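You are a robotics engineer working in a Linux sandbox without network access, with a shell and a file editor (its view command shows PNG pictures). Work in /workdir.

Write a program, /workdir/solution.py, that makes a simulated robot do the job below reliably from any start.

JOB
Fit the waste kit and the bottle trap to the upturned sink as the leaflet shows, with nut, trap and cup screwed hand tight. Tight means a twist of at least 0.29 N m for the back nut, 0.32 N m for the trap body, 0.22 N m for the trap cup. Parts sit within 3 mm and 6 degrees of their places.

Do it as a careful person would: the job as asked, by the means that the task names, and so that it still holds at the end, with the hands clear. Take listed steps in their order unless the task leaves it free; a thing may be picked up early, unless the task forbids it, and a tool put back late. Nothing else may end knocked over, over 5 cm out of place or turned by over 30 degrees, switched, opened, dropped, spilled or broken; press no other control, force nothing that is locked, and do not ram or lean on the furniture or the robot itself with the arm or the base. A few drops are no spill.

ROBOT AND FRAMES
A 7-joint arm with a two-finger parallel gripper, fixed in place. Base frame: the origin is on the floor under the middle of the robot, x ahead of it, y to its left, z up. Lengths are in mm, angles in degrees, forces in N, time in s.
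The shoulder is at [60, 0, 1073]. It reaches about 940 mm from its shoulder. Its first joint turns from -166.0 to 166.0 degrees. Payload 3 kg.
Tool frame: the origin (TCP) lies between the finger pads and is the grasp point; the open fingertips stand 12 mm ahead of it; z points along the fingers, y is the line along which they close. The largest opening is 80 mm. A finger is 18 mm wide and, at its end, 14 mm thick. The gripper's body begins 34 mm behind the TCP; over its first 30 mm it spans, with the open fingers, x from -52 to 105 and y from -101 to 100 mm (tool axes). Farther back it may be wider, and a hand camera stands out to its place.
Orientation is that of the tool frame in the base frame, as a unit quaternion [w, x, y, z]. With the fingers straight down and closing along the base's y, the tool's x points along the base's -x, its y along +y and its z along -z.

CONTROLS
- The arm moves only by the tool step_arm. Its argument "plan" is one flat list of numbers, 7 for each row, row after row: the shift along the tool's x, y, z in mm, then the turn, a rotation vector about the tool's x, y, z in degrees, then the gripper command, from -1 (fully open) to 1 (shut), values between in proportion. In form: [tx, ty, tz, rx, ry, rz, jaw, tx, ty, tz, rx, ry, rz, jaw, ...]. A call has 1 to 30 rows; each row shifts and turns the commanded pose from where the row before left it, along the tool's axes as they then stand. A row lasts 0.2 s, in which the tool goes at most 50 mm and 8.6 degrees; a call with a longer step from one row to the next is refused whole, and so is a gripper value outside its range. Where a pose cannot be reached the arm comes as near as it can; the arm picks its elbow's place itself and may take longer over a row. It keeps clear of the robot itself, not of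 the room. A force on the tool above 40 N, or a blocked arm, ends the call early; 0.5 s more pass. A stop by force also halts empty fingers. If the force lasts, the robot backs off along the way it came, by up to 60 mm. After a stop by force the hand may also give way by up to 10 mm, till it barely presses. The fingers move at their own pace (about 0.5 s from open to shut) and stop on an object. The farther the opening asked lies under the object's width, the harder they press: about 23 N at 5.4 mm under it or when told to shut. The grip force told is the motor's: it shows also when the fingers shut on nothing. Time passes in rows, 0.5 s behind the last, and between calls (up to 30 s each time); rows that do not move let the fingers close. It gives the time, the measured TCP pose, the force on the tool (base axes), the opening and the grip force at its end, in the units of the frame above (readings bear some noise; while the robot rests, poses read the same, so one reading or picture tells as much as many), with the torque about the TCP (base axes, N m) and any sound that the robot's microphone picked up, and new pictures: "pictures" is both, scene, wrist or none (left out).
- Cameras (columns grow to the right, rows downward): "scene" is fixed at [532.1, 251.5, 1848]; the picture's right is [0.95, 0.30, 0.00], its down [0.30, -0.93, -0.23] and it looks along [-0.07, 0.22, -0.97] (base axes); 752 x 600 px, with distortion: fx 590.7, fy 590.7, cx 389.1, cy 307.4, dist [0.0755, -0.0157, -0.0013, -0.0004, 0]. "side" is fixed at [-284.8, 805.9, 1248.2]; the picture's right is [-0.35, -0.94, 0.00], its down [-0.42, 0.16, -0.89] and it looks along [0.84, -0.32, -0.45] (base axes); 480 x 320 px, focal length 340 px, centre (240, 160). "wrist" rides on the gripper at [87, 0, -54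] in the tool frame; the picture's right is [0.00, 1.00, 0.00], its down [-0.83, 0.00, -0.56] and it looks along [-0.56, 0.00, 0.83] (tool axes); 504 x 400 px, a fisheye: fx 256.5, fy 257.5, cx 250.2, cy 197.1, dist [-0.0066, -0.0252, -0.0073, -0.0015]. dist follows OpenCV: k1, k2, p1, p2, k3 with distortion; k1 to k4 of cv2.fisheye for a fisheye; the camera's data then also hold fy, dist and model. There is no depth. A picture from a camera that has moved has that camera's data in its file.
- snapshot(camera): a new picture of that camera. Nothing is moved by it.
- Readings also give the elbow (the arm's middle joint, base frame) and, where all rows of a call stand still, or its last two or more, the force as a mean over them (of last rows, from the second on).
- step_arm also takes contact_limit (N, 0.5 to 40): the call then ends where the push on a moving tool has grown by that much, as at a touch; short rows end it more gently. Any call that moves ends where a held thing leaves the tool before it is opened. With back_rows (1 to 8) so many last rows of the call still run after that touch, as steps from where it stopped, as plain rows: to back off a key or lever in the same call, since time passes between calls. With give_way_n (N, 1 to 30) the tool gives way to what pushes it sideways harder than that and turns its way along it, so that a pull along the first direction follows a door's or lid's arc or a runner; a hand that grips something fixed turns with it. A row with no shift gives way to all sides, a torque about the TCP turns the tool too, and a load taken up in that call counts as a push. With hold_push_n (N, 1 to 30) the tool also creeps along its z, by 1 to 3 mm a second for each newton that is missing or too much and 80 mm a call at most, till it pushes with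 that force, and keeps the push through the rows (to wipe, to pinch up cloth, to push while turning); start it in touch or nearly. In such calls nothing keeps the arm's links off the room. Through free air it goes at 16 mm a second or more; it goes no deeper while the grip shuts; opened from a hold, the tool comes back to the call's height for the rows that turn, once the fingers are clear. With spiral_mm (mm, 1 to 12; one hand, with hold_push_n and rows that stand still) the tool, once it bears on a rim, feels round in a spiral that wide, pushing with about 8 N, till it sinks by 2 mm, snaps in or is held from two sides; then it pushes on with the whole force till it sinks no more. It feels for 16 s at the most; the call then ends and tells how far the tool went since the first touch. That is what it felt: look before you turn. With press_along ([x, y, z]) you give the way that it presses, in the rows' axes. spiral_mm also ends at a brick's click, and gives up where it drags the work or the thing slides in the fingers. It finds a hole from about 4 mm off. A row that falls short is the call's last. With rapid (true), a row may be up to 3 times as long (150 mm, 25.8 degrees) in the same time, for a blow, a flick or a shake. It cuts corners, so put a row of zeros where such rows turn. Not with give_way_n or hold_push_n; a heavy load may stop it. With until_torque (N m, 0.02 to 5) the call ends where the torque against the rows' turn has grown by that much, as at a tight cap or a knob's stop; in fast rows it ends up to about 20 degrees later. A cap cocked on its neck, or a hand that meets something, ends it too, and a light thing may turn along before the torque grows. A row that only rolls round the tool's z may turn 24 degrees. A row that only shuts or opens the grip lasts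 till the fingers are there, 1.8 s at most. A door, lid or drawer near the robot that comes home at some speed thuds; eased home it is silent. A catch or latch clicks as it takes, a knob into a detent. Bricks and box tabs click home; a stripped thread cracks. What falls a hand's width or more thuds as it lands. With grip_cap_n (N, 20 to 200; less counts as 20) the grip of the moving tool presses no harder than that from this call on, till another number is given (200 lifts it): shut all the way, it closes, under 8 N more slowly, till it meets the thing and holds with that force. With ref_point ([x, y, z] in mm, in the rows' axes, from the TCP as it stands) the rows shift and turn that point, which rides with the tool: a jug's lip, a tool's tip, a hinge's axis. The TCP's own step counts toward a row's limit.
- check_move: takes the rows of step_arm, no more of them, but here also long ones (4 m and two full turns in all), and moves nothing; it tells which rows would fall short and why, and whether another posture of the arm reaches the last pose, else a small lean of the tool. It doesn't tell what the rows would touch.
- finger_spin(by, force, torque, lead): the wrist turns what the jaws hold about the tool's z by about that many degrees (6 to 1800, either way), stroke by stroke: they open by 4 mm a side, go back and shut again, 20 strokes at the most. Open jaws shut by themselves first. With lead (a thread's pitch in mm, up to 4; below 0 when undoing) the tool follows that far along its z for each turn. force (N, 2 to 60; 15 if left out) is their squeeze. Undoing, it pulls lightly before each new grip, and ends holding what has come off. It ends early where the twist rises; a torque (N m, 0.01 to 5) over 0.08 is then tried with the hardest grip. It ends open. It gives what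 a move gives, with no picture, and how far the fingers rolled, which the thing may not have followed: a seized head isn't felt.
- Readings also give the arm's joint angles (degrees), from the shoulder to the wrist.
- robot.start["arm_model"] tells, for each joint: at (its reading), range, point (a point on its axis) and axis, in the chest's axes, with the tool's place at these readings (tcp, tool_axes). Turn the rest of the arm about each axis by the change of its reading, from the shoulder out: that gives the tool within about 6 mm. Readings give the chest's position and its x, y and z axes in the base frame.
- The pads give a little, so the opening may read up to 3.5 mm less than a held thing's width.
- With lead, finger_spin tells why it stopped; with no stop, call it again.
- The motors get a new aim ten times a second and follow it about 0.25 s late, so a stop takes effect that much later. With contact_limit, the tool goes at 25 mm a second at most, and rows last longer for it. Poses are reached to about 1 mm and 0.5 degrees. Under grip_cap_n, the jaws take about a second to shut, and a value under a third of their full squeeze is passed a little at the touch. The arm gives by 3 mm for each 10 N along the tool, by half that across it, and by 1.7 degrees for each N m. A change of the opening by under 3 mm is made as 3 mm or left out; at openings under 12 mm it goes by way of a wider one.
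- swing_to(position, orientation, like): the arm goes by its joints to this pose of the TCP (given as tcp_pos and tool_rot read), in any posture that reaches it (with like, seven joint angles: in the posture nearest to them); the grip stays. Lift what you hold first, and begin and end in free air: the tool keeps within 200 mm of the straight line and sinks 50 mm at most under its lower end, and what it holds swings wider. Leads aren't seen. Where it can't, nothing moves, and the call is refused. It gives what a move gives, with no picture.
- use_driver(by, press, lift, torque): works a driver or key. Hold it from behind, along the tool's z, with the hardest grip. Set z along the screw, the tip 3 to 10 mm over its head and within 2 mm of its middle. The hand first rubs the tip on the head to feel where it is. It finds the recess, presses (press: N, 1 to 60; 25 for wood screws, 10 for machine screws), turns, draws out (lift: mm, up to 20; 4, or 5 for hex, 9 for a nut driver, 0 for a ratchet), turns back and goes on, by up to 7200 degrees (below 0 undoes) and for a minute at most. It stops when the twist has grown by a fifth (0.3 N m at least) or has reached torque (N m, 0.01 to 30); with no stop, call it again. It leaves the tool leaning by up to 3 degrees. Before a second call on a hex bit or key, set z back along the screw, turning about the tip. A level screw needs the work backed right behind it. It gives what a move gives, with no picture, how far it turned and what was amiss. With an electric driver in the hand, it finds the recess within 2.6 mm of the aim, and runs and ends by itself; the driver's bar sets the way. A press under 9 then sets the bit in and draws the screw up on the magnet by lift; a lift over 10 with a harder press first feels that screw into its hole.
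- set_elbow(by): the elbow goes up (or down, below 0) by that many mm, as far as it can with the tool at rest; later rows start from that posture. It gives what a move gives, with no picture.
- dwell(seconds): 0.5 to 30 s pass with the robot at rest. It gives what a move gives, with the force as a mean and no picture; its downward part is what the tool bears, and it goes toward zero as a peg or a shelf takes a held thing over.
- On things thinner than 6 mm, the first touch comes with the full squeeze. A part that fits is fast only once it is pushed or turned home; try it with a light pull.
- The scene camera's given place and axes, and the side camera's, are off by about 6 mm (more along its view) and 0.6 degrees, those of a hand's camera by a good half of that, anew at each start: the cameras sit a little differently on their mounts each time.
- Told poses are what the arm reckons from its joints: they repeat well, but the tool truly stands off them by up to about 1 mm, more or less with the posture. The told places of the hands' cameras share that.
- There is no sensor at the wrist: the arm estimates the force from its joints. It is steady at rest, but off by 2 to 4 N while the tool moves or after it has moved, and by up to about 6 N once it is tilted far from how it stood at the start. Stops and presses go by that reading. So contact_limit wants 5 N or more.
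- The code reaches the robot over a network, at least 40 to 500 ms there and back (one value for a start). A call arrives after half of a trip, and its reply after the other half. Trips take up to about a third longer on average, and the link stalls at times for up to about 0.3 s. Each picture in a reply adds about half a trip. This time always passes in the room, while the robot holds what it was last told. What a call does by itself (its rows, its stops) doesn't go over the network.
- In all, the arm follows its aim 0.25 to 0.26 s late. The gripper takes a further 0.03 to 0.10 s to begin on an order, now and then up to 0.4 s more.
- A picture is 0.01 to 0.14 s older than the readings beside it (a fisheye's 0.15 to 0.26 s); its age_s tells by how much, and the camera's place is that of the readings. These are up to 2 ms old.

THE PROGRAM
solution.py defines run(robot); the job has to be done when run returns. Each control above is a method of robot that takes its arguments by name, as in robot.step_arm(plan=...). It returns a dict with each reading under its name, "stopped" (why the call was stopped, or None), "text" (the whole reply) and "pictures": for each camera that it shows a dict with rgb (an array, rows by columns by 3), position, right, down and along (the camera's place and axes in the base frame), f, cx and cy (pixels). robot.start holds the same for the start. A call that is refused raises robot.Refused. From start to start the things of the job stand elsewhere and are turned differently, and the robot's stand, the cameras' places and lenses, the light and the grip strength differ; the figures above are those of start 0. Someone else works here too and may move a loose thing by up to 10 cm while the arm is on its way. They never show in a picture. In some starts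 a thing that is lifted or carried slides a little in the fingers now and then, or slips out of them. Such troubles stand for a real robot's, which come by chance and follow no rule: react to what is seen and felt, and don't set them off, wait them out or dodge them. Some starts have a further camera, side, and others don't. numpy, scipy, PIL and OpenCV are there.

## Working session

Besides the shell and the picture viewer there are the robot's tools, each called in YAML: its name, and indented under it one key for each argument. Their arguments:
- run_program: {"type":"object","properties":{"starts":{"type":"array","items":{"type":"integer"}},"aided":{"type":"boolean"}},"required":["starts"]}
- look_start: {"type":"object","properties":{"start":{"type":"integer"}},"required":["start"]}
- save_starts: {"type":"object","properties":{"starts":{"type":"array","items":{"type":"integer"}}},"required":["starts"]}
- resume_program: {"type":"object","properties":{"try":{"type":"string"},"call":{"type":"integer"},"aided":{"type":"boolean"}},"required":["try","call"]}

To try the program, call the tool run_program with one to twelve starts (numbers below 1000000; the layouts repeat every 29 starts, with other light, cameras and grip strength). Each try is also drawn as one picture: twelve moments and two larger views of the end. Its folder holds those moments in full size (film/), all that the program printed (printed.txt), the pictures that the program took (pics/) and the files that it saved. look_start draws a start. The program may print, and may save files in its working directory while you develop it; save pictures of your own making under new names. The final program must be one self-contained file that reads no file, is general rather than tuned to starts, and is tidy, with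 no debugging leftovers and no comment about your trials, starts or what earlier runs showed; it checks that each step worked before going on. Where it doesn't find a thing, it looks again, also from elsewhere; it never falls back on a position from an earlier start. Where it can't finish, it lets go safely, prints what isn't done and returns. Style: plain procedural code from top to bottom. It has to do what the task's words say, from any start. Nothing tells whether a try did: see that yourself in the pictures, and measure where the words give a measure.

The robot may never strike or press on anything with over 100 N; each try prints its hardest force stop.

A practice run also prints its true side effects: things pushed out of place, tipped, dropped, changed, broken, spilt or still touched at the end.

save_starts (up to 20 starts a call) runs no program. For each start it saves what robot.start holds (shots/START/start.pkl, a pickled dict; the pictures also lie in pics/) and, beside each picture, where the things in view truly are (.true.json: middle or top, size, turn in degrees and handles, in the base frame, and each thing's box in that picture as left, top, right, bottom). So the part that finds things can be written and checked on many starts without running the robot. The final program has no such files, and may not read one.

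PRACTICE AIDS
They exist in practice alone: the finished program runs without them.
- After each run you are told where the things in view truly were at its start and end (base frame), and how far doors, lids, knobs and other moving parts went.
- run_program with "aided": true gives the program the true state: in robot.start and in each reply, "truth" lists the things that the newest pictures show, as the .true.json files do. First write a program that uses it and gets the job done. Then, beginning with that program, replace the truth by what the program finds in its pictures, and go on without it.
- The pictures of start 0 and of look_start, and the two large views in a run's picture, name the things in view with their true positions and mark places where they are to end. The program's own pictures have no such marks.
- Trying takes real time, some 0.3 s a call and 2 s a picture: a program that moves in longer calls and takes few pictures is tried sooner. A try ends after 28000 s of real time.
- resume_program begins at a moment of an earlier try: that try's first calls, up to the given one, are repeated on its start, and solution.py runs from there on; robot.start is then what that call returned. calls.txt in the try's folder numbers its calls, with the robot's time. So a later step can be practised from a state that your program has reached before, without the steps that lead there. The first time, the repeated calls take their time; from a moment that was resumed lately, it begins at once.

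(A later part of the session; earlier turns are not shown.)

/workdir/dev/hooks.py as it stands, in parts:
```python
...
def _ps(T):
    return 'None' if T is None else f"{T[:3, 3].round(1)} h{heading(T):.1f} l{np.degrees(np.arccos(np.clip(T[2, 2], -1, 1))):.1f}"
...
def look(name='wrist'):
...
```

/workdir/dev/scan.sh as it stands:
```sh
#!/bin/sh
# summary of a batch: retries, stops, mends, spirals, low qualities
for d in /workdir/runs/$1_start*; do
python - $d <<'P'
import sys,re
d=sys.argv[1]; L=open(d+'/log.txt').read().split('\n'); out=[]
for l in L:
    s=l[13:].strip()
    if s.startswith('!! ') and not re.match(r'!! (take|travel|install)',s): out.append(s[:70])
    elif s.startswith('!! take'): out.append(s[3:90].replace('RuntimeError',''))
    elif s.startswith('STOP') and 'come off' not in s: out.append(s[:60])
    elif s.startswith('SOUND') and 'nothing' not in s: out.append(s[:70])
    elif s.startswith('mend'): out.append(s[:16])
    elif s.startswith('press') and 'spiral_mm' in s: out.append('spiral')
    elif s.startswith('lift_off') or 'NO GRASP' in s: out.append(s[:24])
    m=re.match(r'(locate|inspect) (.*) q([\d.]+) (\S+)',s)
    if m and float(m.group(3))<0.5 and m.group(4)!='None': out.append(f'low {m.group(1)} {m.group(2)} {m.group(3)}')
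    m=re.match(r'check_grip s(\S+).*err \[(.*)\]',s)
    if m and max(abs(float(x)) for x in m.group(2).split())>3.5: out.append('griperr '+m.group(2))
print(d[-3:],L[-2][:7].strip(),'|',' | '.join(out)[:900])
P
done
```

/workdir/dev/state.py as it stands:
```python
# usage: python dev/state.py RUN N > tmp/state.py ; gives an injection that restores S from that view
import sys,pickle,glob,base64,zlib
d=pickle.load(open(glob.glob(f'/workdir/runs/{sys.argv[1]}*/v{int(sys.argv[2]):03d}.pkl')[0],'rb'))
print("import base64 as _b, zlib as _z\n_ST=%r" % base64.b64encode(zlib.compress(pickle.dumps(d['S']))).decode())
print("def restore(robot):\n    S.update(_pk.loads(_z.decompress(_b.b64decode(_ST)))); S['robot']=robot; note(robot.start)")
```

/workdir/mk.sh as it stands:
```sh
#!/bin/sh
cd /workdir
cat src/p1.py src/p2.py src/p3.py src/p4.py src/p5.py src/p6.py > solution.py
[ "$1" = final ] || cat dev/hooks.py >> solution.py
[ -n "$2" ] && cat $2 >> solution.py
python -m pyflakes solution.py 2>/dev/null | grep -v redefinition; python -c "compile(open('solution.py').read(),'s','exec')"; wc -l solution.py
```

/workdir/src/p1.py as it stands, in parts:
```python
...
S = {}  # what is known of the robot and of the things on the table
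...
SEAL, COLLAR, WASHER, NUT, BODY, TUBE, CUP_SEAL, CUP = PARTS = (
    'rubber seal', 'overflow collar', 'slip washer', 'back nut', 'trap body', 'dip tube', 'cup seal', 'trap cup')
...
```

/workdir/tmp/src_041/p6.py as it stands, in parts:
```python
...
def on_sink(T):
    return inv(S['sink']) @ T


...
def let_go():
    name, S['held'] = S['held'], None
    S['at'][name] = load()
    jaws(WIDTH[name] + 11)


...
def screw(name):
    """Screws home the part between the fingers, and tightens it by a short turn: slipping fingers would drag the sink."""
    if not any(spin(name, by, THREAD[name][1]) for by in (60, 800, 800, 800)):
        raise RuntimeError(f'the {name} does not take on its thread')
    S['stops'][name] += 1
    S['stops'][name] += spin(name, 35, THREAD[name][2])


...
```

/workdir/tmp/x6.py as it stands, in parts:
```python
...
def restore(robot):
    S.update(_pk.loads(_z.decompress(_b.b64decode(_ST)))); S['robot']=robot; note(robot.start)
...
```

run_program:
  starts: [226,227,228,229,230,231,232,233,234,235,236,237]
  aided: true

```text
start 226: the program ran to its end; ended at 1044 s after 330 calls; force stops 0; side effects: none; picture: runs/050_start226/film.png
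truly, at the start (base frame, mm): rubber seal middle [325.0, 552.0, 762.0], turned -45.0 degrees; overflow collar middle [159.0, 626.0, 762.0], turned 46.0 degrees; slip washer middle [396.0, 622.0, 762.0], turned -45.0 degrees; dip tube middle [719.0, 261.0, 789.0], turned 83.0 degrees; cup seal middle [686.0, 191.0, 762.0], turned -45.0 degrees; back nut middle [215.0, 532.0, 759.0], turned -134.0 degrees; trap body middle [915.0, 299.0, 774.0], turned -13.0 degrees; trap cup middle [798.0, 67.0, 777.0], turned 92.0 degrees; upturned sink middle [568.0, 436.0, 835.0], turned -45.0 degrees; sink kit board middle [544.0, 417.0, 750.0], turned -45.0 degrees
truly, at the end (base frame, mm): rubber seal middle [565.0, 438.0, 861.0], turned 16.0 degrees; overflow collar middle [578.0, 424.0, 873.0], turned -45.0 degrees; slip washer middle [565.0, 438.0, 885.0], turned 14.0 degrees; dip tube middle [566.0, 438.0, 974.0], turned -158.0 degrees; cup seal middle [565.0, 437.0, 980.0], turned -77.0 degrees; back nut middle [565.0, 438.0, 894.0], turned -22.0 degrees; trap body middle [576.0, 426.0, 946.0], turned -46.0 degrees; trap cup middle [565.0, 438.0, 1007.0], turned -148.0 degrees

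start 227: the program ran to its end; ended at 1083 s after 351 calls; force stops 0; side effects: none; picture: runs/050_start227/film.png
truly, at the start (base frame, mm): rubber seal middle [290.0, 516.0, 762.0], turned -45.0 degrees; overflow collar middle [201.0, 617.0, 762.0], turned -89.0 degrees; slip washer middle [361.0, 587.0, 762.0], turned -45.0 degrees; dip tube middle [816.0, 83.0, 789.0], turned -20.0 degrees; cup seal middle [651.0, 156.0, 762.0], turned -45.0 degrees; back nut middle [445.0, 660.0, 759.0], turned -81.0 degrees; trap body middle [766.0, 267.0, 780.0], turned 170.0 degrees; trap cup middle [907.0, 137.0, 774.0], turned -108.0 degrees; upturned sink middle [533.0, 401.0, 835.0], turned -45.0 degrees; sink kit board middle [509.0, 382.0, 750.0], turned -45.0 degrees
truly, at the end (base frame, mm): rubber seal middle [528.0, 402.0, 861.0], turned 17.0 degrees; overflow collar middle [542.0, 388.0, 873.0], turned -45.0 degrees; slip washer middle [528.0, 401.0, 885.0], turned 12.0 degrees; dip tube middle [529.0, 402.0, 974.0], turned 99.0 degrees; cup seal middle [529.0, 401.0, 980.0], turned 14.0 degrees; back nut middle [529.0, 402.0, 894.0], turned -147.0 degrees; trap body middle [540.0, 391.0, 946.0], turned -45.0 degrees; trap cup middle [529.0, 402.0, 1007.0], turned 12.0 degrees

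start 228: the program ran to its end; ended at 1076 s after 358 calls; force stops 0; side effects: none; picture: runs/050_start228/film.png
truly, at the start (base frame, mm): rubber seal middle [219.0, 587.0, 762.0], turned -45.0 degrees; overflow collar middle [222.0, 792.0, 762.0], turned -108.0 degrees; slip washer middle [290.0, 658.0, 762.0], turned -45.0 degrees; dip tube middle [803.0, 226.0, 789.0], turned 11.0 degrees; cup seal middle [580.0, 226.0, 762.0], turned -45.0 degrees; back nut middle [103.0, 631.0, 759.0], turned -107.0 degrees; trap body middle [757.0, 303.0, 780.0], turned 143.0 degrees; trap cup middle [409.0, 264.0, 777.0], turned -99.0 degrees
truly, at the end (base frame, mm): rubber seal middle [461.0, 472.0, 861.0], turned 14.0 degrees; overflow collar middle [473.0, 459.0, 873.0], turned -45.0 degrees; slip washer middle [460.0, 473.0, 885.0], turned -165.0 degrees; dip tube middle [461.0, 473.0, 974.0], turned 132.0 degrees; cup seal middle [461.0, 473.0, 980.0], turned 13.0 degrees; back nut middle [460.0, 473.0, 894.0], turned -175.0 degrees; trap body middle [472.0, 462.0, 946.0], turned -46.0 degrees; trap cup middle [460.0, 473.0, 1007.0], turned -65.0 degrees

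start 229: the program ran to its end; ended at 1122 s after 361 calls; force stops 0; side effects: none; picture: runs/050_start229/film.png
truly, at the start (base frame, mm): rubber seal middle [78.0, 658.0, 762.0], turned -45.0 degrees; overflow collar middle [86.0, 523.0, 762.0], turned -20.0 degrees; slip washer middle [148.0, 728.0, 762.0], turned -45.0 degrees; dip tube middle [407.0, 212.0, 789.0], turned -120.0 degrees; cup seal middle [438.0, 297.0, 762.0], turned -45.0 degrees; back nut middle [-7.0, 734.0, 759.0], turned 70.0 degrees; trap body middle [707.0, 318.0, 776.0], turned -65.0 degrees; trap cup middle [564.0, 146.0, 773.0], turned 75.0 degrees; upturned sink middle [320.0, 542.0, 835.0], turned -45.0 degrees; sink kit board middle [297.0, 523.0, 750.0], turned -45.0 degrees
truly, at the end (base frame, mm): rubber seal middle [316.0, 544.0, 861.0], turned -136.0 degrees; overflow collar middle [330.0, 531.0, 873.0], turned -44.0 degrees; slip washer middle [317.0, 545.0, 885.0], turned 44.0 degrees; dip tube middle [318.0, 544.0, 974.0], turned -64.0 degrees; cup seal middle [317.0, 545.0, 980.0], turned 42.0 degrees; back nut middle [317.0, 544.0, 894.0], turned 123.0 degrees; trap body middle [329.0, 533.0, 946.0], turned -44.0 degrees; trap cup middle [317.0, 544.0, 1007.0], turned 134.0 degrees

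start 230: the program ran to its end; ended at 1440 s after 464 calls; force stops 0; side effects: none; picture: runs/050_start230/film.png
truly, at the start (base frame, mm): rubber seal middle [184.0, 622.0, 762.0], turned -45.0 degrees; overflow collar middle [110.0, 806.0, 762.0], turned -45.0 degrees; slip washer middle [254.0, 693.0, 762.0], turned -45.0 degrees; dip tube middle [621.0, 185.0, 789.0], turned -116.0 degrees; cup seal middle [544.0, 262.0, 762.0], turned -45.0 degrees; back nut middle [190.0, 480.0, 759.0], turned -141.0 degrees; trap body middle [684.0, 378.0, 780.0], turned -136.0 degrees; trap cup middle [759.0, 334.0, 777.0], turned 113.0 degrees
truly, at the end (base frame, mm): rubber seal middle [413.0, 502.0, 861.0], turned 16.0 degrees; overflow collar middle [427.0, 489.0, 873.0], turned -44.0 degrees; dip tube middle [414.0, 503.0, 974.0], turned -50.0 degrees; cup seal middle [413.0, 503.0, 980.0], turned 14.0 degrees; back nut middle [414.0, 503.0, 894.0], turned -35.0 degrees; trap body middle [425.0, 492.0, 946.0], turned -44.0 degrees; trap cup middle [414.0, 503.0, 1007.0], turned 175.0 degrees
back nut: the sink is no longer where it was
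trap body: stopped in row 3: the held thing left the tool; the commanded pose is now the measured one

start 231: the program ran to its end; ended at 1091 s after 361 calls; force stops 0; side effects: none; picture: runs/050_start231/film.png
truly, at the start (base frame, mm): rubber seal middle [290.0, 587.0, 762.0], turned -45.0 degrees; overflow collar middle [252.0, 787.0, 762.0], turned -110.0 degrees; slip washer middle [361.0, 658.0, 762.0], turned -45.0 degrees; dip tube middle [851.0, 281.0, 789.0], turned 68.0 degrees; cup seal middle [651.0, 226.0, 762.0], turned -45.0 degrees; back nut middle [214.0, 534.0, 759.0], turned -138.0 degrees; trap body middle [754.0, 60.0, 776.0], turned 31.0 degrees; trap cup middle [744.0, 194.0, 777.0], turned -148.0 degrees
truly, at the end (base frame, mm): rubber seal middle [531.0, 473.0, 861.0], turned -164.0 degrees; overflow collar middle [544.0, 461.0, 873.0], turned -47.0 degrees; slip washer middle [531.0, 473.0, 885.0], turned -175.0 degrees; dip tube middle [531.0, 474.0, 974.0], turned 35.0 degrees; cup seal middle [532.0, 474.0, 980.0], turned -75.0 degrees; back nut middle [531.0, 474.0, 894.0], turned -116.0 degrees; trap body middle [542.0, 462.0, 946.0], turned -47.0 degrees; trap cup middle [531.0, 474.0, 1007.0], turned -28.0 degrees

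start 232: the program ran to its end; ended at 1261 s after 366 calls; force stops 0; side effects: none; picture: runs/050_start232/film.png
truly, at the start (base frame, mm): rubber seal middle [255.0, 693.0, 762.0], turned -45.0 degrees; overflow collar middle [185.0, 622.0, 762.0], turned 120.0 degrees; slip washer middle [325.0, 764.0, 762.0], turned -45.0 degrees; dip tube middle [793.0, 285.0, 789.0], turned 2.0 degrees; cup seal middle [615.0, 332.0, 762.0], turned -45.0 degrees; back nut middle [322.0, 480.0, 758.0], turned 58.0 degrees; trap body middle [722.0, 459.0, 780.0], turned -138.0 degrees; trap cup middle [708.0, 176.0, 777.0], turned 0.0 degrees
truly, at the end (base frame, mm): rubber seal middle [493.0, 581.0, 861.0], turned 18.0 degrees; overflow collar middle [504.0, 568.0, 873.0], turned -46.0 degrees; slip washer middle [492.0, 581.0, 885.0], turned 14.0 degrees; dip tube middle [493.0, 580.0, 974.0], turned 60.0 degrees; cup seal middle [493.0, 580.0, 980.0], turned 11.0 degrees; back nut middle [493.0, 580.0, 894.0], turned 111.0 degrees; trap body middle [503.0, 569.0, 946.0], turned -47.0 degrees; trap cup middle [493.0, 580.0, 1007.0], turned 61.0 degrees

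start 233: the program ran to its end; ended at 1730 s after 593 calls; force stops 0; side effects: none; picture: runs/050_start233/film.png
truly, at the start (base frame, mm): rubber seal middle [219.0, 587.0, 762.0], turned -45.0 degrees; overflow collar middle [236.0, 767.0, 762.0], turned -157.0 degrees; slip washer middle [290.0, 658.0, 762.0], turned -45.0 degrees; dip tube middle [691.0, 149.0, 789.0], turned -145.0 degrees; cup seal middle [580.0, 227.0, 762.0], turned -45.0 degrees; back nut middle [357.0, 755.0, 759.0], turned -141.0 degrees; trap body middle [736.0, 361.0, 779.0], turned -169.0 degrees; trap cup middle [655.0, 67.0, 777.0], turned -157.0 degrees; upturned sink middle [462.0, 472.0, 835.0], turned -45.0 degrees; sink kit board middle [438.0, 453.0, 750.0], turned -45.0 degrees
truly, at the end (base frame, mm): rubber seal middle [460.0, 473.0, 861.0], turned -162.0 degrees; overflow collar middle [472.0, 460.0, 873.0], turned -45.0 degrees; slip washer middle [458.0, 473.0, 885.0], turned -58.0 degrees; dip tube middle [459.0, 474.0, 974.0], turned -23.0 degrees; cup seal middle [459.0, 473.0, 980.0], turned 2.0 degrees; back nut middle [459.0, 473.0, 894.0], turned -118.0 degrees; trap body middle [470.0, 462.0, 946.0], turned -44.0 degrees; trap cup middle [459.0, 473.0, 1007.0], turned -38.0 degrees
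overflow collar: stopped in row 4: the held thing left the tool; the commanded pose is now the measured one
slip washer: stopped in row 4: the held thing left the tool; the commanded pose is now the measured one
trap body: stopped in row 4: the held thing left the tool; the commanded pose is now the measured one

start 234: the program ran to its end; ended at 1091 s after 367 calls; force stops 0; side effects: none; picture: runs/050_start234/film.png
truly, at the start (base frame, mm): rubber seal middle [148.0, 516.0, 762.0], turned -45.0 degrees; overflow collar middle [177.0, 734.0, 762.0], turned 133.0 degrees; slip washer middle [219.0, 587.0, 762.0], turned -45.0 degrees; dip tube middle [541.0, 36.0, 789.0], turned -105.0 degrees; cup seal middle [509.0, 156.0, 762.0], turned -45.0 degrees; back nut middle [149.0, 392.0, 759.0], turned -121.0 degrees; trap body middle [718.0, 253.0, 778.0], turned -9.0 degrees; trap cup middle [378.0, 158.0, 777.0], turned 129.0 degrees
truly, at the end (base frame, mm): rubber seal middle [388.0, 402.0, 861.0], turned -166.0 degrees; overflow collar middle [400.0, 390.0, 873.0], turned -45.0 degrees; slip washer middle [388.0, 402.0, 885.0], turned -160.0 degrees; dip tube middle [388.0, 401.0, 974.0], turned 13.0 degrees; cup seal middle [388.0, 402.0, 980.0], turned 12.0 degrees; back nut middle [388.0, 401.0, 894.0], turned -69.0 degrees; trap body middle [399.0, 390.0, 946.0], turned -45.0 degrees; trap cup middle [388.0, 401.0, 1007.0], turned -140.0 degrees

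start 235: the program ran to its end; ended at 1068 s after 339 calls; force stops 0; side effects: none; picture: runs/050_start235/film.png
truly, at the start (base frame, mm): rubber seal middle [290.0, 445.0, 762.0], turned -45.0 degrees; overflow collar middle [240.0, 636.0, 762.0], turned 0.0 degrees; slip washer middle [361.0, 516.0, 762.0], turned -45.0 degrees; dip tube middle [768.0, 14.0, 789.0], turned 63.0 degrees; cup seal middle [651.0, 85.0, 762.0], turned -45.0 degrees; back nut middle [161.0, 490.0, 759.0], turned -2.0 degrees; trap body middle [811.0, 222.0, 776.0], turned 30.0 degrees; trap cup middle [730.0, -58.0, 777.0], turned 29.0 degrees; upturned sink middle [533.0, 330.0, 835.0], turned -45.0 degrees; sink kit board middle [509.0, 311.0, 750.0], turned -45.0 degrees
truly, at the end (base frame, mm): rubber seal middle [530.0, 333.0, 861.0], turned 21.0 degrees; overflow collar middle [543.0, 319.0, 873.0], turned -46.0 degrees; slip washer middle [530.0, 332.0, 885.0], turned 18.0 degrees; dip tube middle [529.0, 332.0, 974.0], turned 94.0 degrees; cup seal middle [529.0, 332.0, 980.0], turned -15.0 degrees; back nut middle [529.0, 332.0, 894.0], turned -18.0 degrees; trap body middle [541.0, 321.0, 946.0], turned -45.0 degrees; trap cup middle [529.0, 332.0, 1007.0], turned 62.0 degrees

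start 236: the program ran to its end; ended at 1247 s after 353 calls; force stops 0; side effects: none; picture: runs/050_start236/film.png
truly, at the start (base frame, mm): rubber seal middle [255.0, 622.0, 762.0], turned -45.0 degrees; overflow collar middle [225.0, 771.0, 762.0], turned 33.0 degrees; slip washer middle [325.0, 693.0, 762.0], turned -45.0 degrees; dip tube middle [542.0, 216.0, 789.0], turned 64.0 degrees; cup seal middle [615.0, 262.0, 762.0], turned -45.0 degrees; back nut middle [123.0, 694.0, 759.0], turned -5.0 degrees; trap body middle [832.0, 268.0, 779.0], turned -158.0 degrees; trap cup middle [718.0, 288.0, 777.0], turned 44.0 degrees
truly, at the end (base frame, mm): rubber seal middle [494.0, 508.0, 861.0], turned 13.0 degrees; overflow collar middle [508.0, 495.0, 873.0], turned -45.0 degrees; slip washer middle [495.0, 507.0, 885.0], turned -159.0 degrees; dip tube middle [495.0, 509.0, 974.0], turned -178.0 degrees; cup seal middle [495.0, 508.0, 980.0], turned 14.0 degrees; back nut middle [495.0, 508.0, 894.0], turned -72.0 degrees; trap body middle [506.0, 497.0, 946.0], turned -43.0 degrees; trap cup middle [495.0, 508.0, 1007.0], turned 162.0 degrees

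start 237: the program ran to its end; ended at 1186 s after 385 calls; force stops 0; side effects: none; picture: runs/050_start237/film.png
truly, at the start (base frame, mm): rubber seal middle [184.0, 622.0, 762.0], turned -45.0 degrees; overflow collar middle [141.0, 810.0, 762.0], turned 114.0 degrees; slip washer middle [255.0, 693.0, 762.0], turned -45.0 degrees; dip tube middle [742.0, 368.0, 789.0], turned 133.0 degrees; cup seal middle [544.0, 262.0, 762.0], turned -45.0 degrees; back nut middle [39.0, 657.0, 759.0], turned 128.0 degrees; trap body middle [808.0, 255.0, 776.0], turned -53.0 degrees; trap cup middle [667.0, 210.0, 777.0], turned 61.0 degrees; upturned sink middle [427.0, 507.0, 835.0], turned -45.0 degrees; sink kit board middle [403.0, 488.0, 750.0], turned -45.0 degrees
truly, at the end (base frame, mm): rubber seal middle [425.0, 510.0, 861.0], turned 12.0 degrees; overflow collar middle [438.0, 496.0, 873.0], turned -45.0 degrees; dip tube middle [426.0, 509.0, 974.0], turned -168.0 degrees; cup seal middle [425.0, 508.0, 980.0], turned 38.0 degrees; back nut middle [425.0, 509.0, 894.0], turned -149.0 degrees; trap body middle [436.0, 498.0, 946.0], turned -46.0 degrees; trap cup middle [425.0, 509.0, 1007.0], turned 122.0 degrees
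```

```bash
cd /workdir; dev/scan.sh 050; grep -h "short \[\|unwind" runs/050*/log.txt | grep -v "1042\. " | cut -c1-200
```

```text
226 1044 | 
227 1083 | 
228 1076 | griperr  8.   3.  -3.6 | griperr  1.6  7.1 -3.6 | griperr  1.   7.3 -3.6 | mend rubber seal | mend slip washer
229 1122 | mend rubber seal | mend trap body v
230 1440 | spiral | lift_off True TRUE [416. | STOP stopped in row 3: the held thing left the tool; the com
231 1091 | mend rubber seal
232 1261 | mend trap body v | mend cup seal v8
233 1730 | mend rubber seal | lift_off True TRUE [462. | mend overflow co | STOP stopped in row 4: the held thing left the tool; the com | STOP stopped in row 4: the held thing left the tool; the com | STOP stopped in row 4: the held thing left the tool; the com | take trap body:  stopped in row 4: the held thing left the tool; the comman
234 1091 | mend rubber seal | STOP stopped in row 10: it sank and bears again, or is held  | spiral
235 1068 | mend rubber seal | mend trap body v
236 1247 | mend rubber seal
237 1186 | mend slip washer | griperr  2.3 -4.   2.5 | griperr  2.3 -3.7  2.9 | mend cup seal v8
  1204 c391      short [ 32.  14.  24. 107.  -7.  60. -62.] [ 413.6  502.1 1032.1] h-58.6 l179.9 -> [ 414.  502. 1042.] h-58.6 l179.9
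  1105 c390      short [ 24.  50.   1.  78.   0.  45. -76.] [752.2 327.9 856.7] h-78.8 l171.9 -> [753.2 328.4 863. ] h-78.7 l171.6
```

```bash
cd /workdir; awk '/slip washer DONE/{f=1} f{print} /back nut DONE/{exit}' runs/050_start230/log.txt | cut -c1-250; echo; grep -n -B6 -A8 "short \[ 24" runs/050*/log.txt | cut -c1-220 | cut -d/ -f2- | head -20
```

```text
   351 c135  install === slip washer DONE cpu 47 v44
   351 c135   plan back nut tilt0 lean0 m28 room1.7 z7 v44
   363 c140    creep left 0.0  v45
   367 c143    check_grip s0.63 w60.5 [-0.3 -0.3  7.3] h-135.0 l179.6 err [-1.4 -1.4  0.3] y-141.0 t0 v46
   376 c145   check_grip s0.54 w60.3 [-0.1  0.3  7.3] h-135.0 l179.4 err [-0.6 -0.8 -0. ] y-27.0 t1 v47
   376 c145   find_stack s0.6 [423.6 508.8 852. ] h-44.6 l0.0 TRUE [426.0, 507.0, 835.0] y-45.0 t0 v47
   379 c147   check_grip s0.59 w60.3 [0.2 0.3 7.2] h-135.0 l179.6 err [ 0.1 -1.   0.6] y-26.0 t0 v48
   387 c153   creep left 11.2 part [ 0.4 -0.9 56.1] h119.8 l0.1 v48
   404 c154   press (9,) {'spiral_mm': 3} part [-0.1 -7.  55.9] h123.2 l0.4 F[7.0, 4.9, 7.0] w59.8 ['the tool went since the first touch: [-4.8, -4.0, 0.0]'] v48
   407 c156   lift_off True TRUE [416.0, 502.0, 835.0] y-44.0 t0 v49
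   411 c159   check_grip s0.62 w59.8 [ 0.3  0.5 11.4] h-135.0 l178.5 err [ 0.  -1.7  0.8] y-26.0 t1 v50
   411 c159   find_stack s0.25 [423.6 508.8 852. ] h-44.6 l0.0 TRUE [416.0, 502.0, 835.0] y-44.0 t0 v50
   428 c166     creep left 10.9 part [-146.4 -185.4  -91.9] h-0.3 l1.7 v50
   430 c168     let_go [-146.  -185.9  -78.9] F[0.0, -0.4, -0.1] v50
   431 c169    put_down [189.2 478.7 822.5] h179.5 l179.9 v50
   431 c169   recover  v50
   447 c175    find_stack s0.7 [413.7 504.1 852. ] h-43.9 l0.0 TRUE [416.0, 502.0, 835.0] y-44.0 t0 v53
   447 c175   inspect back nut q0.7 None TRUE [190.0, 480.0, 759.0] y-147.0 t0 v53
   460 c180   locate back nut q0.76 [189.7 478.8 758.8] h-45.1 l0.0 err [-0.3 -1.2 -0.2] y-147.0 t0 v55
   476 c185   locate trap body q0.58 [694.7 388.3 781.8] h-135.7 l85.9 err [-0.1 -0.2 -0.5] y-136.0 t86 v57
   491 c189   locate dip tube q0.86 [620.7 184.1 789.5] h-45.1 l0.0 err [-0.3 -0.9  0.5] y-116.0 t0 v59
   502 c193   locate cup seal q0.66 [543.5 261.2 761.2] h-45.1 l0.0 err [-0.5 -0.8 -0.8] y-45.0 t0 v61
   512 c197   locate trap cup q0.72 [758.2 333.2 777.3] h-45.1 l0.0 err [-0.8 -0.8  0.3] y113.0 t0 v63
   512 c197   plan back nut tilt0 lean0 m28 room1.8 z7 v63
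   530 c203    creep left 0.0  v64
   534 c206    check_grip s0.63 w60.0 [ 0.3 -0.2  6.6] h-135.0 l179.5 err [ 0.  -1.   0.8] y-147.0 t0 v65
   542 c208   check_grip s0.59 w60.0 [0.7 0.5 6.6] h-135.0 l179.4 err [-0.9 -0.7  0.1] y-25.0 t0 v66
   542 c208   find_stack s0.59 [413.4 504.3 852. ] h-44.3 l0.0 TRUE [416.0, 502.0, 835.0] y-44.0 t0 v66
   545 c210   check_grip s0.62 w60.0 [1.  0.5 6.6] h-135.0 l179.7 err [-0.7 -1.5  0.7] y-26.0 t0 v67
   552 c214   creep left 6.3 part [ 0.4 -0.6 51.2] h120.1 l0.2 v67
   558 c215   spin ('back nut', 60, 0.35) False ['fingers rolled: 60.0'] [-0.2 -0.  56.5] w76.4 j[ 50.  23.   5. 112.  -4.  45.  -3.] v67
   617 c218   spin ('back nut', 800, 0.35) False ['fingers rolled: 800.0'] [ 0.4 -0.3 51.9] w76.8 j[ 47.  24.   9. 113.  -6.  43. -38.] v67
   663 c221   spin ('back nut', 800, 0.35) True ['fingers rolled: 572.0'] [ 0.6 -0.7 48.9] w76.4 j[ 70.  25. -15. 113.   7.  44.  40.] v67
   676 c222   spin ('back nut', 35, 0.45) True ['fingers rolled: 1.0'] [ 0.4 -1.  49. ] w77.5 j[ 71.  24. -17. 113.   8.  43.  52.] v67
   678 c223   rise [ 0.8 -1.  96.6] v67
   692 c229    find_stack s0.69 [413.4 502.9 852.1] h-44.1 l0.0 TRUE [416.0, 502.0, 835.0] y-44.0 t0 v70
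   692 c229   inspect back nut q0.6 [ 0.  -0.1 40.7] h-0.0 l0.8 TRUE [414.0, 504.0, 894.0] y-36.0 t0 v70
   692 c229  install === back nut DONE cpu 67 v70

050_start233/log.txt-124-  1080 c380   inspect back nut q0.6 [ 0.   0.1 42. ] h-0.0 l0.9 TRUE [459.0, 474.0, 894.0] y-117.0 t0 v121
050_start233/log.txt-125-  1080 c380  install === back nut DONE cpu 141 v121
050_start233/log.txt-126-  1080 c380   plan trap body tilt90 lean8 m37 room14.8 z-34 -> [300.  80.] LYING lean8 v121
050_start233/log.txt-127-  1096 c385    creep left 0.0  v122
050_start233/log.txt-128-  1100 c387      STOP stopped in row 4: the held thing left the tool; the commanded pose is  [759.  331.  818.2] F [-1.0, -2.0, 5.4]
050_start233/log.txt-129-  1100 c387   !! take trap body: RuntimeError stopped in row 4: the held thing left the tool; the commanded pose is now the measured one q 0.6 w 0.0 v122
050_start233/log.txt:130:  1105 c390      short [ 24.  50.   1.  78.   0.  45. -76.] [752.2 327.9 856.7] h-78.8 l171.9 -> [753.2 328.4 863. ] h-78.7 l171.6
050_start233/log.txt-131-  1106 c391   recover  v122
050_start233/log.txt-132-  1125 c398    find_stack s0.85 [458.1 473.7 851.9] h-44.8 l0.0 TRUE [461.0, 471.0, 835.0] y-45.0 t0 v125
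050_start233/log.txt-133-  1125 c398   inspect trap body q0.6 None TRUE [760.0, 374.0, 775.0] y170.0 t99 v125
050_start233/log.txt-134-  1139 c403   locate trap body q0.72 [774.6 371.2 774.9] h169.4 l99.4 err [-0.5  0.   0.3] y170.0 t99 v127
050_start233/log.txt-135-  1155 c408   locate dip tube q0.88 [690.9 148.8 789.8] h-44.7 l0.0 err [-1.1 -0.2  0.8] y-145.0 t0 v129
050_start233/log.txt-136-  1164 c412   locate cup seal q0.81 [578.7 226.4 762.5] h-44.7 l0.0 err [-1.3 -0.6  0.5] y-45.0 t0 v131
050_start233/log.txt-137-  1174 c416   locate trap cup q0.73 [654.2  66.7 777.3] h-44.7 l0.0 err [-0.8 -0.3  0.3] y-157.0 t0 v133
050_start233/log.txt-138-  1174 c416   plan trap body tilt105 lean6 m22 room20.8 z-37 -> [300.  80.] LYING lean20 v133
```

```bash
cd /workdir && awk '/rubber seal DONE/{f=1} f{print} /overflow collar DONE/{exit}' runs/050_start233/log.txt | grep -v "locate [sbtdc]" | cut -c1-220; echo; grep -B6 -A6 spiral runs/050_start234/log.txt | cut -c1-260
```

```text
   294 c101  install === rubber seal DONE cpu 60 v33
   294 c101   plan overflow collar tilt8 lean8 m16 room3.2 z7 v33
   311 c108    creep left 0.0  v34
   315 c111    check_grip s0.64 w60.0 [ 0.4 -0.1  6.2] h-0.3 l172.6 err [ 0.8  0.  -0.3] y-157.0 t0 v35
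   324 c114   check_grip s0.52 w59.7 [ 0.4 -0.2  6.3] h0.7 l174.8 err [-3.2 -1.  -0.3] y-38.0 t2 v36
   324 c114   find_stack s0.7 [459.  474.2 852. ] h-45.0 l0.0 TRUE [462.0, 472.0, 835.0] y-45.0 t0 v36
   328 c116   check_grip s0.57 w59.7 [ 0.4 -0.4  6.5] h1.0 l174.7 err [-2.2 -1.3 -0.2] y-36.0 t0 v37
   333 c118   creep left 0.0 part [-0.2 -0.4 32.3] h-0.4 l0.2 v37
   334 c119   let_go [ 0.3 -0.7 37.5] F[0.0, 0.2, 0.5] v37
   336 c120   rise [ 0.9 -1.1 97.1] v37
   352 c127    find_stack s0.82 [458.8 473.7 852. ] h-44.9 l0.0 TRUE [462.0, 472.0, 835.0] y-45.0 t0 v40
   352 c127   inspect overflow collar q0.7 [-0.  -0.1 27.8] h7.5 l5.7 TRUE [473.0, 463.0, 882.0] y-38.0 t5 v40
   366 c131     creep left 0.0  v40
   366 c131    come_down ('overflow collar', 37, np.float64(-37.40972520037229), 80) left 0.0 [ 0.6  0.4 38. ] h7.2 l180.0 v40
   372 c135     lift_off True TRUE [462.0, 471.0, 835.0] y-45.0 t0 v41
   384 c140      creep left 6.5 part [-399.3 -150.8  -89.5] h29.9 l0.2 v41
   386 c142      let_go [-397.9 -150.4  -78.7] F[-0.5, -0.8, -0.6] v41
   387 c143     put_down [ 72.5 645.6 823.5] h-15.1 l174.2 v41
   387 c143    recover  v41
   387 c143   mend overflow collar v41
   408 c150    find_stack s0.83 [458.3 473.6 851.9] h-44.8 l0.0 TRUE [462.0, 471.0, 835.0] y-45.0 t0 v44
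   408 c150   inspect overflow collar q0.7 None TRUE [87.0, 646.0, 762.0] y-11.0 t0 v44
   420 c154   locate overflow collar q0.67 [ 69.  649.1 761.4] h-10.3 l0.0 err [-0.9 -0.  -0.6] y-11.0 t0 v46
   490 c180   plan overflow collar tilt0 lean0 m56 room3.4 z6 v58
   510 c187    creep left 0.0  v59
   514 c190    check_grip s0.75 w60.0 [-0.9 -0.4  5.9] h0.4 l179.0 err [-2.6  1.  -1.2] y-11.0 t0 v60
   516 c191      STOP stopped in row 4: the held thing left the tool; the commanded pose is  [ 68.  648.7 890.2] F [1.3, -0.4, -1.3]
   516 c191   !! travel : RuntimeError stopped in row 4: the held thing left the tool; the commanded pose is now the measured one q 0.75 w 0.0 v60
   521 c194   recover  v60
   541 c201    find_stack s0.81 [458.4 473.6 851.9] h-45.0 l0.0 TRUE [462.0, 471.0, 835.0] y-45.0 t0 v63
   541 c201   inspect overflow collar q0.75 None TRUE [75.0, 648.0, 762.0] y-20.0 t0 v63
   587 c212   locate overflow collar q0.7 [ 57.2 654.3 761.2] h-20.5 l0.0 err [-1.5  0.2 -0.8] y-20.0 t0 v68
   658 c239   plan overflow collar tilt0 lean0 m55 room3.2 z6 v80
   679 c246    creep left 0.0  v81
   683 c249    check_grip s0.76 w60.0 [-2.  -0.3  6.5] h0.1 l178.6 err [-3.   0.9 -1.4] y-20.0 t0 v82
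   691 c251   check_grip s0.78 w60.0 [-1.5 -0.2  6.6] h0.3 l178.7 err [-2.   2.1 -1.9] y-44.0 t1 v83
   691 c251   find_stack s0.74 [458.9 473.9 851.9] h-45.0 l0.0 TRUE [462.0, 471.0, 835.0] y-45.0 t0 v83
   694 c253   check_grip s0.78 w60.0 [-1.7 -0.2  6.6] h0.1 l178.7 err [-2.3  1.6 -1.3] y-45.0 t1 v84
   699 c255   creep left 0.0 part [-0.7  0.2 31.6] h0.1 l0.2 v84
   700 c256   let_go [ 1.7 -0.1 37. ] F[1.4, 0.6, -0.5] v84
   702 c257   rise [ 1.  -0.2 98.1] v84
   720 c265    find_stack s0.85 [458.6 473.6 851.8] h-44.8 l0.0 TRUE [462.0, 471.0, 835.0] y-45.0 t0 v87
   720 c265   inspect overflow collar q0.65 [ 1.5  0.5 19. ] h0.3 l4.3 TRUE [473.0, 461.0, 873.0] y-44.0 t0 v87
   720 c265  install === overflow collar DONE cpu 118 v87

   276 c113    check_grip s0.67 w60.1 [0.  0.  4.8] h-164.6 l179.2 err [-0.3  0.5 -0.4] y133.0 t0 v33
   291 c117   check_grip s0.69 w60.1 [-1.4 -0.1  6.1] h-164.7 l179.0 err [ 1.7 -1.3 -1.8] y-45.0 t1 v34
   291 c117   find_stack s0.76 [389.2 402.5 851.9] h-45.1 l0.0 TRUE [391.0, 400.0, 835.0] y-45.0 t0 v34
   294 c119   check_grip s0.76 w60.1 [-1.4  0.2  5.9] h-164.9 l178.9 err [ 2.1 -0.9 -1.2] y-45.0 t1 v35
   300 c122   creep left 23.8 part [ 0.   0.1 54.8] h-0.3 l0.1 v35
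   305 c123      STOP stopped in row 10: it sank and bears again, or is held from two sides; [389.1 402.3 884.8] F [-0.2, -0.5, -0.7]
   305 c123   press (9,) {'spiral_mm': 3} part [ 1.3  0.1 26.8] h0.0 l0.5 F[-0.2, -0.5, -0.7] w60.1 ['the tool went since the first touch: [0.9, -0.8, -27.9]'] v35
   306 c124   let_go [ 0.  -0.3 32.8] F[-0.2, -0.5, -0.6] v35
   308 c125   rise [-0.3  0.  97.1] v35
   324 c134    find_stack s0.83 [388.7 402.8 851.8] h-45.0 l0.0 TRUE [391.0, 400.0, 835.0] y-45.0 t0 v38
   324 c134   inspect overflow collar q0.67 [-0.6  0.4 21. ] h-0.0 l1.1 TRUE [401.0, 391.0, 873.0] y-45.0 t0 v38
   324 c134  install === overflow collar DONE cpu 43 v38
   324 c134   plan slip washer tilt0 lean0 m51 room4.5 z7 v38
```

```bash
cd /workdir && grep -B1 "press (9" runs/0[3-5][0-9]_start*/log.txt | grep -v "^--" | sed 's/runs\///; s/\/log.txt//' | cut -c1-215 | grep -v STOP | tail -50; grep -c "creep left.*part" runs/0[345]*/log.txt | awk -F: '{s+=$2} END{print s}'
```

```text
031_start140:   412 c162   press (9,) {'spiral_mm': 3} part [ 1.4 -4.3 47.3] h-0.0 l0.6 F[0.6, -2.7, 0.1] w61.4 ['the tool went since the first touch: [-2.0, -4.0, -0.1]'] v53
031_start140-   870 c346   creep left 16.8 part [-0.5 -0.1 47.8] h-0.2 l0.4 v119
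031_start140:   887 c347   press (9,) {'spiral_mm': 3} part [-1.7 -5.3 47.2] h-2.1 l0.1 F[-1.6, -4.7, 7.3] w61.6 ['the tool went since the first touch: [-4.5, -2.8, -0.6]'] v119
041_start203-   424 c169   creep left 10.4 part [ 0.5  0.3 55.4] h-120.1 l0.2 v49
041_start203:   441 c170   press (9,) {'spiral_mm': 3} part [-3.  -2.4 55.1] h-117.0 l0.3 F[-0.6, 3.4, 6.8] w60.2 ['the tool went since the first touch: [-3.9, 0.7, -0.2]'] v49
041_start207:   444 c168   press (9,) {'spiral_mm': 3} part [ 0.5 -0.9 55.1] h-60.3 l0.4 F[-1.8, -1.3, -1.0] w59.8 ['the tool went since the first touch: [-0.4, -1.1, 0.0]'] v49
050_start230-   387 c153   creep left 11.2 part [ 0.4 -0.9 56.1] h119.8 l0.1 v48
050_start230:   404 c154   press (9,) {'spiral_mm': 3} part [-0.1 -7.  55.9] h123.2 l0.4 F[7.0, 4.9, 7.0] w59.8 ['the tool went since the first touch: [-4.8, -4.0, 0.0]'] v48
050_start234:   305 c123   press (9,) {'spiral_mm': 3} part [ 1.3  0.1 26.8] h0.0 l0.5 F[-0.2, -0.5, -0.7] w60.1 ['the tool went since the first touch: [0.9, -0.8, -27.9]'] v35
722
```

```bash
cd /workdir && for r in 041_start203 041_start207; do echo == $r; awk '/slip washer DONE/{f=1} f{print} /back nut DONE/{exit}' runs/$r/log.txt | grep -v "locate [tdc]" | cut -c1-230; done; grep -h "creep left.*part \[ *-\?[0-9]\.[0-9]* *-\?[0-9]\.[0-9]* *5[0-9]\." runs/03[5-9]*/log.txt runs/04*/log.txt runs/05*/log.txt | sed 's/.*part//' | awk '{print}' | tr -d '[]' | awk '{printf "%s %s %s %s| ", $1,$2,$3,$5}'
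```

```text
== 041_start203
   384 c150  install === slip washer DONE cpu 53 v45
   384 c150   plan back nut tilt0 lean23 m19 room1.8 z7 v45
   397 c155    creep left 0.0  v46
   401 c158    check_grip s0.71 w60.2 [-0.2 -0.2  7.3] h90.0 l179.7 err [-0.6 -0.7  0.4] y58.0 t23 v47
   412 c161   check_grip s0.59 w60.2 [-0.7  0.2  7.2] h90.0 l179.5 err [-0.  -0.7  0.3] y-63.0 t0 v48
   412 c161   find_stack s0.68 [494.3 580.  852. ] h-45.5 l0.0 TRUE [497.0, 578.0, 835.0] y-45.0 t0 v48
   416 c163   check_grip s0.68 w60.2 [-0.9  0.3  7. ] h90.0 l179.3 err [-0.3  0.1  0.7] y-64.0 t1 v49
   424 c169   creep left 10.4 part [ 0.5  0.3 55.4] h-120.1 l0.2 v49
   441 c170   press (9,) {'spiral_mm': 3} part [-3.  -2.4 55.1] h-117.0 l0.3 F[-0.6, 3.4, 6.8] w60.2 ['the tool went since the first touch: [-3.9, 0.7, -0.2]'] v49
   445 c173   lift_off True TRUE [494.0, 574.0, 835.0] y-44.0 t0 v50
   449 c176   check_grip s0.66 w60.2 [-1.3 -0.  11.3] h89.9 l179.4 err [ 0.1  0.2 -0.1] y-64.0 t0 v51
   449 c176   find_stack s0.27 [490.8 576.5 852. ] h-45.0 l0.0 TRUE [494.0, 574.0, 835.0] y-44.0 t0 v51
   452 c178   check_grip s0.60 w60.2 [-1.1  0.1 11.3] h89.9 l179.5 err [-0.   0.6 -0.4] y-64.0 t1 v52
   458 c181   creep left 6.3 part [ 0.  -0.5 51.3] h-120.2 l0.1 v52
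   460 c182   let_go [ 1.1 -1.1 62.5] F[1.2, -0.9, 0.1] v52
   467 c184   spin ('back nut', 60, 0.35) False ['fingers rolled: 60.0'] [ 0.2 -0.1 57.7] w76.5 j[48. 40.  6. 84. -5. 56. 12.] v52
   524 c187   spin ('back nut', 800, 0.35) False ['fingers rolled: 800.0'] [ 0.6 -0.3 52.4] w76.6 j[ 37.  42.  21.  84. -17.  57. -33.] v52
   567 c190   spin ('back nut', 800, 0.35) True ['fingers rolled: 551.0'] [ 0.8 -0.6 49.3] w76.5 j[49. 41.  6. 83. -5. 56. 52.] v52
   579 c191   spin ('back nut', 35, 0.45) True ['fingers rolled: 0.0'] [ 0.5 -1.1 49.3] w76.5 j[48. 41.  6. 84. -5. 56. 53.] v52
   581 c192   rise [ 0.4 -1.6 96.7] v52
   597 c200    find_stack s0.76 [490.5 575.6 852.1] h-44.7 l0.0 TRUE [493.0, 573.0, 835.0] y-44.0 t0 v55
   597 c200   inspect back nut q0.63 [ 0.3  0.2 41.4] h0.0 l0.7 TRUE [491.0, 576.0, 894.0] y-75.0 t0 v55
   597 c200  install === back nut DONE cpu 59 v55
== 041_start207
   398 c151  install === slip washer DONE cpu 53 v45
   398 c151   plan back nut tilt0 lean0 m48 room2.1 z7 v45
   417 c157    creep left 0.0  v46
   421 c160    check_grip s0.66 w60.2 [0.4 0.1 7.1] h30.0 l179.5 err [-0.1  0.1 -0. ] y-5.0 t0 v47
   429 c162   check_grip s0.68 w60.2 [-0.4 -0.1 12.9] h30.0 l178.3 err [0.2 0.5 0. ] y-64.0 t1 v48
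   429 c162   find_stack s0.63 [495.1 509.7 852. ] h-45.1 l0.0 TRUE [497.0, 507.0, 835.0] y-45.0 t0 v48
   432 c164   check_grip s0.64 w60.2 [-0.3 -0.3 12.6] h30.0 l179.2 err [-0.   0.  -0.5] y-64.0 t1 v49
   438 c167   creep left 10.2 part [-0.   0.3 55.2] h-59.8 l0.1 v49
   444 c168      STOP stopped in row 10: it sank and bears again, or is held from two sides; [494.8 508.6 920. ] F [-1.8, -1.3, -1.0]
   444 c168   press (9,) {'spiral_mm': 3} part [ 0.5 -0.9 55.1] h-60.3 l0.4 F[-1.8, -1.3, -1.0] w59.8 ['the tool went since the first touch: [-0.4, -1.1, 0.0]'] v49
   446 c170   lift_off True TRUE [496.0, 507.0, 835.0] y-45.0 t0 v50
   450 c173   check_grip s0.68 w59.8 [-0.7 -0.3 17.4] h30.0 l177.2 err [ 0.1  0.5 -0.8] y-64.0 t1 v51
   450 c173   find_stack s0.63 [493.4 510.3 852. ] h-45.2 l0.0 TRUE [496.0, 507.0, 835.0] y-45.0 t0 v51
   454 c175   check_grip s0.61 w59.8 [-0.4 -0.6 17.8] h30.0 l178.2 err [ 0.1 -0.2 -0.9] y-64.0 t1 v52
   463 c181   creep left 5.6 part [ 0.2  0.1 50.6] h-59.9 l0.2 v52
   464 c182   let_go [-0.1 -0.1 68. ] F[1.8, 0.3, -0.4] v52
   473 c185   spin ('back nut', 60, 0.35) False ['fingers rolled: 60.0'] [ 0.4  0.7 57.3] w76.6 j[50. 31. -0. 99.  0. 50.  5.] v52
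   530 c188   spin ('back nut', 800, 0.35) False ['fingers rolled: 800.0'] [-0.4 -0.7 53.1] w77.4 j[ 46.  32.   4.  99.  -3.  50. -37.] v52
   575 c191   spin ('back nut', 800, 0.35) True ['fingers rolled: 576.0'] [ 1.  -0.1 49.4] w76.7 j[53. 32. -4. 99.  3. 49. 64.] v52
   592 c194   spin ('back nut', 35, 0.45) True ['fingers rolled: 1.0'] [ 0.9 -0.9 49.9] w76.6 j[  25.   36.   29.   98.  -21.   52. -103.] v52
   593 c195   rise [ 1.9 -0.8 97.3] v52
   608 c202    find_stack s0.7 [493.  509.3 852.1] h-45.4 l0.0 TRUE [495.0, 507.0, 835.0] y-45.0 t0 v55
   608 c202   inspect back nut q0.64 [-0.1  0.  41.5] h0.0 l0.7 TRUE [493.0, 509.0, 894.0] y-71.0 t0 v55
   608 c202  install === back nut DONE cpu 59 v55
-0.7 -0. 51. l0.2| 0.2 0.8 50.9 l0.1| -0.6 0.1 51.4 l0.3| -0.4 -0.2 51.2 l0.1| -1. -1.1 51.1 l0.5| 0.1 0.2 51. l0.1| 0.4 -0.2 50.9 l0.1| -0.3 0.2 51. l0.3| 0. 0.4 51.1 l0.2| -0.3 0.8 51. l0.3| 0.6 -0. 51.9 l0.1| 0.9 -0.3 50.9 l0.2| -0. -0. 51.2 l0.2| -0.6 0.1 51.9 l0.2| 0.3 0.4 51.3 l0.1| -0.3 0. 51.6 l0.3| 0.2 0.1 51. l0.1| 0. -0. 51.4 l0.3| 0.4 0.1 50.6 l0.2| -0. 0.2 51.2 l0.1| 0.4 -0.2 51.2 l0.0| 0. -0.1 51.1 l0.1| -0.4 0.2 51.5 l0.2| 0.3 0.1 51.6 l0.2| 0.3 -0.1 51.7 l0.2| 0.4 -0.3 51.4 l0.1| -0.1 0.2 51.1 l0.2| 0.3 0.3 51.1 l0.1| 0.4 -0.3 51.2 l0.1| 0. -0.1 51.1 l0.2| 0. 0.1 51. l0.1| -0.1 0.1 51. l0.1| 0. 0.5 50.5 l0.1| -0.4 -0.1 51.4 l0.2| -0.8 0.5 51.1 l0.2| 0.5 0.3 55.4 l0.2| 0. -0.5 51.3 l0.1| 0.1 -0.3 51.3 l0.1| 0.1 0. 51.5 l0.1| -0.1 -0.2 51.2 l0.1| -0. 0.3 55.2 l0.1| 0.2 0.1 50.6 l0.2| 0.2 -0. 51.4 l0.2| -0.5 0.1 51. l0.2| -0.1 0.2 51.2 l0.0| 0.2 -0.2 51.3 l0.0| -0.8 0.1 51.2 l0.1| 0.7 0.3 51.3 l0.1| -0.5 0.8 50.7 l0.4| -0.1 0.1 52.3 l0.0| -0.1 0. 50.8 l0.3| 0.4 0.1 51.2 l0.2| 0.1 -0.1 51.2 l0.1| -0. 0. 51.6 l0.2| 0.5 0.3 50.7 l0.3| 0.3 -0. 51.3 l0.3| 0.1 -0.1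 51. l0.1| 0.2 -0.2 51.1 l0.1| 0. 0. 51.3 l0.2| -0.1 -0.5 51.5 l0.2| -0.1 0.2 50.9 l0.1| -0.3 0. 51.9 l0.1| 0.6 0.1 51. l0.0| 0.1 -0.2 51.2 l0.2| 0.4 -0.9 56.1 l0.1| 0.4 -0.6 51.2 l0.2| -0.5 -0.1 51.1 l0.4| -0.4 -0.6 51.5 l0.3| 0. 0.2 50.9 l0.0| 0. 0.1 54.8 l0.1| -1.1 0.3 51. l0.2| -0.4 0.6 51.8 l0.6| 0. -0.1 50.8 l0.1| 0.1 0.5 51.4 l0.4| 
```

```bash
cd /workdir && sed -n 148,156p runs/050_start230/calls.txt; python dev/state.py 050_start230 48 > tmp/x6.py; cat >> tmp/x6.py <<'E'
def st(*a): print(*a, _ps(on_sink(S['tool'])), S['reply']['wrist_force'], S['reply']['torque'], S['opening'], [ (t['name'],t['centre'],t['tilt']) for t in S['reply'].get('truth') or [] if t['name'] in (NUT,'upturned sink')])
def run(robot):
    restore(robot); S['jaw']=1
    st(); look(); st()
    let_go(); look(); st()
    S['held']=None
    screw(NUT); look(); st()
    print(open('log.txt').read())
E
./mk.sh dev tmp/x6.py
```

```text
148 381.5 s step_arm
149 382.4 s step_arm
150 383.4 s step_arm
151 385.7 s step_arm
152 387.0 s step_arm
153 404.3 s step_arm
154 405.7 s step_arm
155 406.6 s step_arm
156 407.9 s step_arm
1554 solution.py
```

resume_program:
  try: "050_start230"
  call: 152
  aided: true

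```text
start 230: the program ran to its end; ended at 514 s after 12 calls; force stops 0; side effects: none; picture: runs/051_start230/film.png
truly, at the start (base frame, mm): rubber seal middle [184.0, 622.0, 762.0], turned -45.0 degrees; overflow collar middle [110.0, 806.0, 762.0], turned -45.0 degrees; slip washer middle [254.0, 693.0, 762.0], turned -45.0 degrees; dip tube middle [621.0, 185.0, 789.0], turned -116.0 degrees; cup seal middle [544.0, 262.0, 762.0], turned -45.0 degrees; back nut middle [190.0, 480.0, 759.0], turned -141.0 degrees; trap body middle [684.0, 378.0, 780.0], turned -136.0 degrees; trap cup middle [759.0, 334.0, 777.0], turned 113.0 degrees
truly, at the end (base frame, mm): rubber seal middle [423.0, 508.0, 861.0], turned 15.0 degrees; overflow collar middle [437.0, 495.0, 873.0], turned -45.0 degrees; slip washer middle [423.0, 509.0, 885.0], turned -169.0 degrees; dip tube middle [621.0, 185.0, 789.0], turned -116.0 degrees; cup seal middle [544.0, 262.0, 762.0], turned -45.0 degrees; back nut middle [423.0, 508.0, 894.0], turned -34.0 degrees; trap body middle [684.0, 378.0, 780.0], turned -136.0 degrees; trap cup middle [759.0, 334.0, 777.0], turned 113.0 degrees; upturned sink middle [426.0, 506.0, 835.0], turned -45.0 degrees; sink kit board middle [403.0, 488.0, 750.0], turned -45.0 degrees; sink leaflet middle [597.0, 778.0, 873.0], turned -44.0 degrees
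[ 0.5 -0.4 63.3] h-15.3 l179.4 [-2.9, -0.5, 2.0] [0.14, -0.12, 0.27] 59.8 [('back nut', [424.0, 509.0, 903.0], 0), ('upturned sink', [426.0, 507.0, 835.0], 0)]
[ 0.5 -0.4 63.3] h-15.3 l179.4 [-2.7, -0.5, 1.5] [0.14, -0.13, 0.27] 59.8 [('back nut', [424.0, 509.0, 903.0], 0), ('upturned sink', [426.0, 507.0, 835.0], 0)]
[ 0.4 -0.3 63.3] h-15.3 l178.9 [-1.5, 0.4, 1.4] [0.05, -0.04, 0.25] 72.0 [('back nut', [424.0, 509.0, 903.0], 0), ('upturned sink', [426.0, 507.0, 835.0], 0)]
[ 0.2 -0.7 54.8] h-134.8 l178.5 [1.4, 0.3, 1.1] [0.11, 0.2, 0.33] 76.1 [('back nut', [423.0, 508.0, 894.0], 0), ('upturned sink', [426.0, 506.0, 835.0], 0)]
   389 c3    let_go [ 0.5 -0.4 63.2] F[-1.5, 0.4, 1.3] v1
   397 c5    spin ('back nut', 60, 0.35) False ['fingers rolled: 60.0'] [ 0.2 -0.9 63.1] w76.1 j[ 49.  24.   6. 110.  -4.  47.  -3.] v2
   455 c8    spin ('back nut', 800, 0.35) False ['fingers rolled: 800.0'] [ 0.6 -1.3 59.2] w76.1 j[ 47.  25.   8. 109.  -6.  48. -38.] v2
   501 c11   spin ('back nut', 800, 0.35) True ['fingers rolled: 561.0'] [ 0.  -0.7 55. ] w76.1 j[ 58.  25.  -3. 109.   0.  47.  52.] v2
   513 c12   spin ('back nut', 35, 0.45) True ['fingers rolled: 1.0'] [ 0.2 -0.7 54.8] w76.1 j[ 57.  25.  -3. 109.   0.  47.  54.] v2
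```

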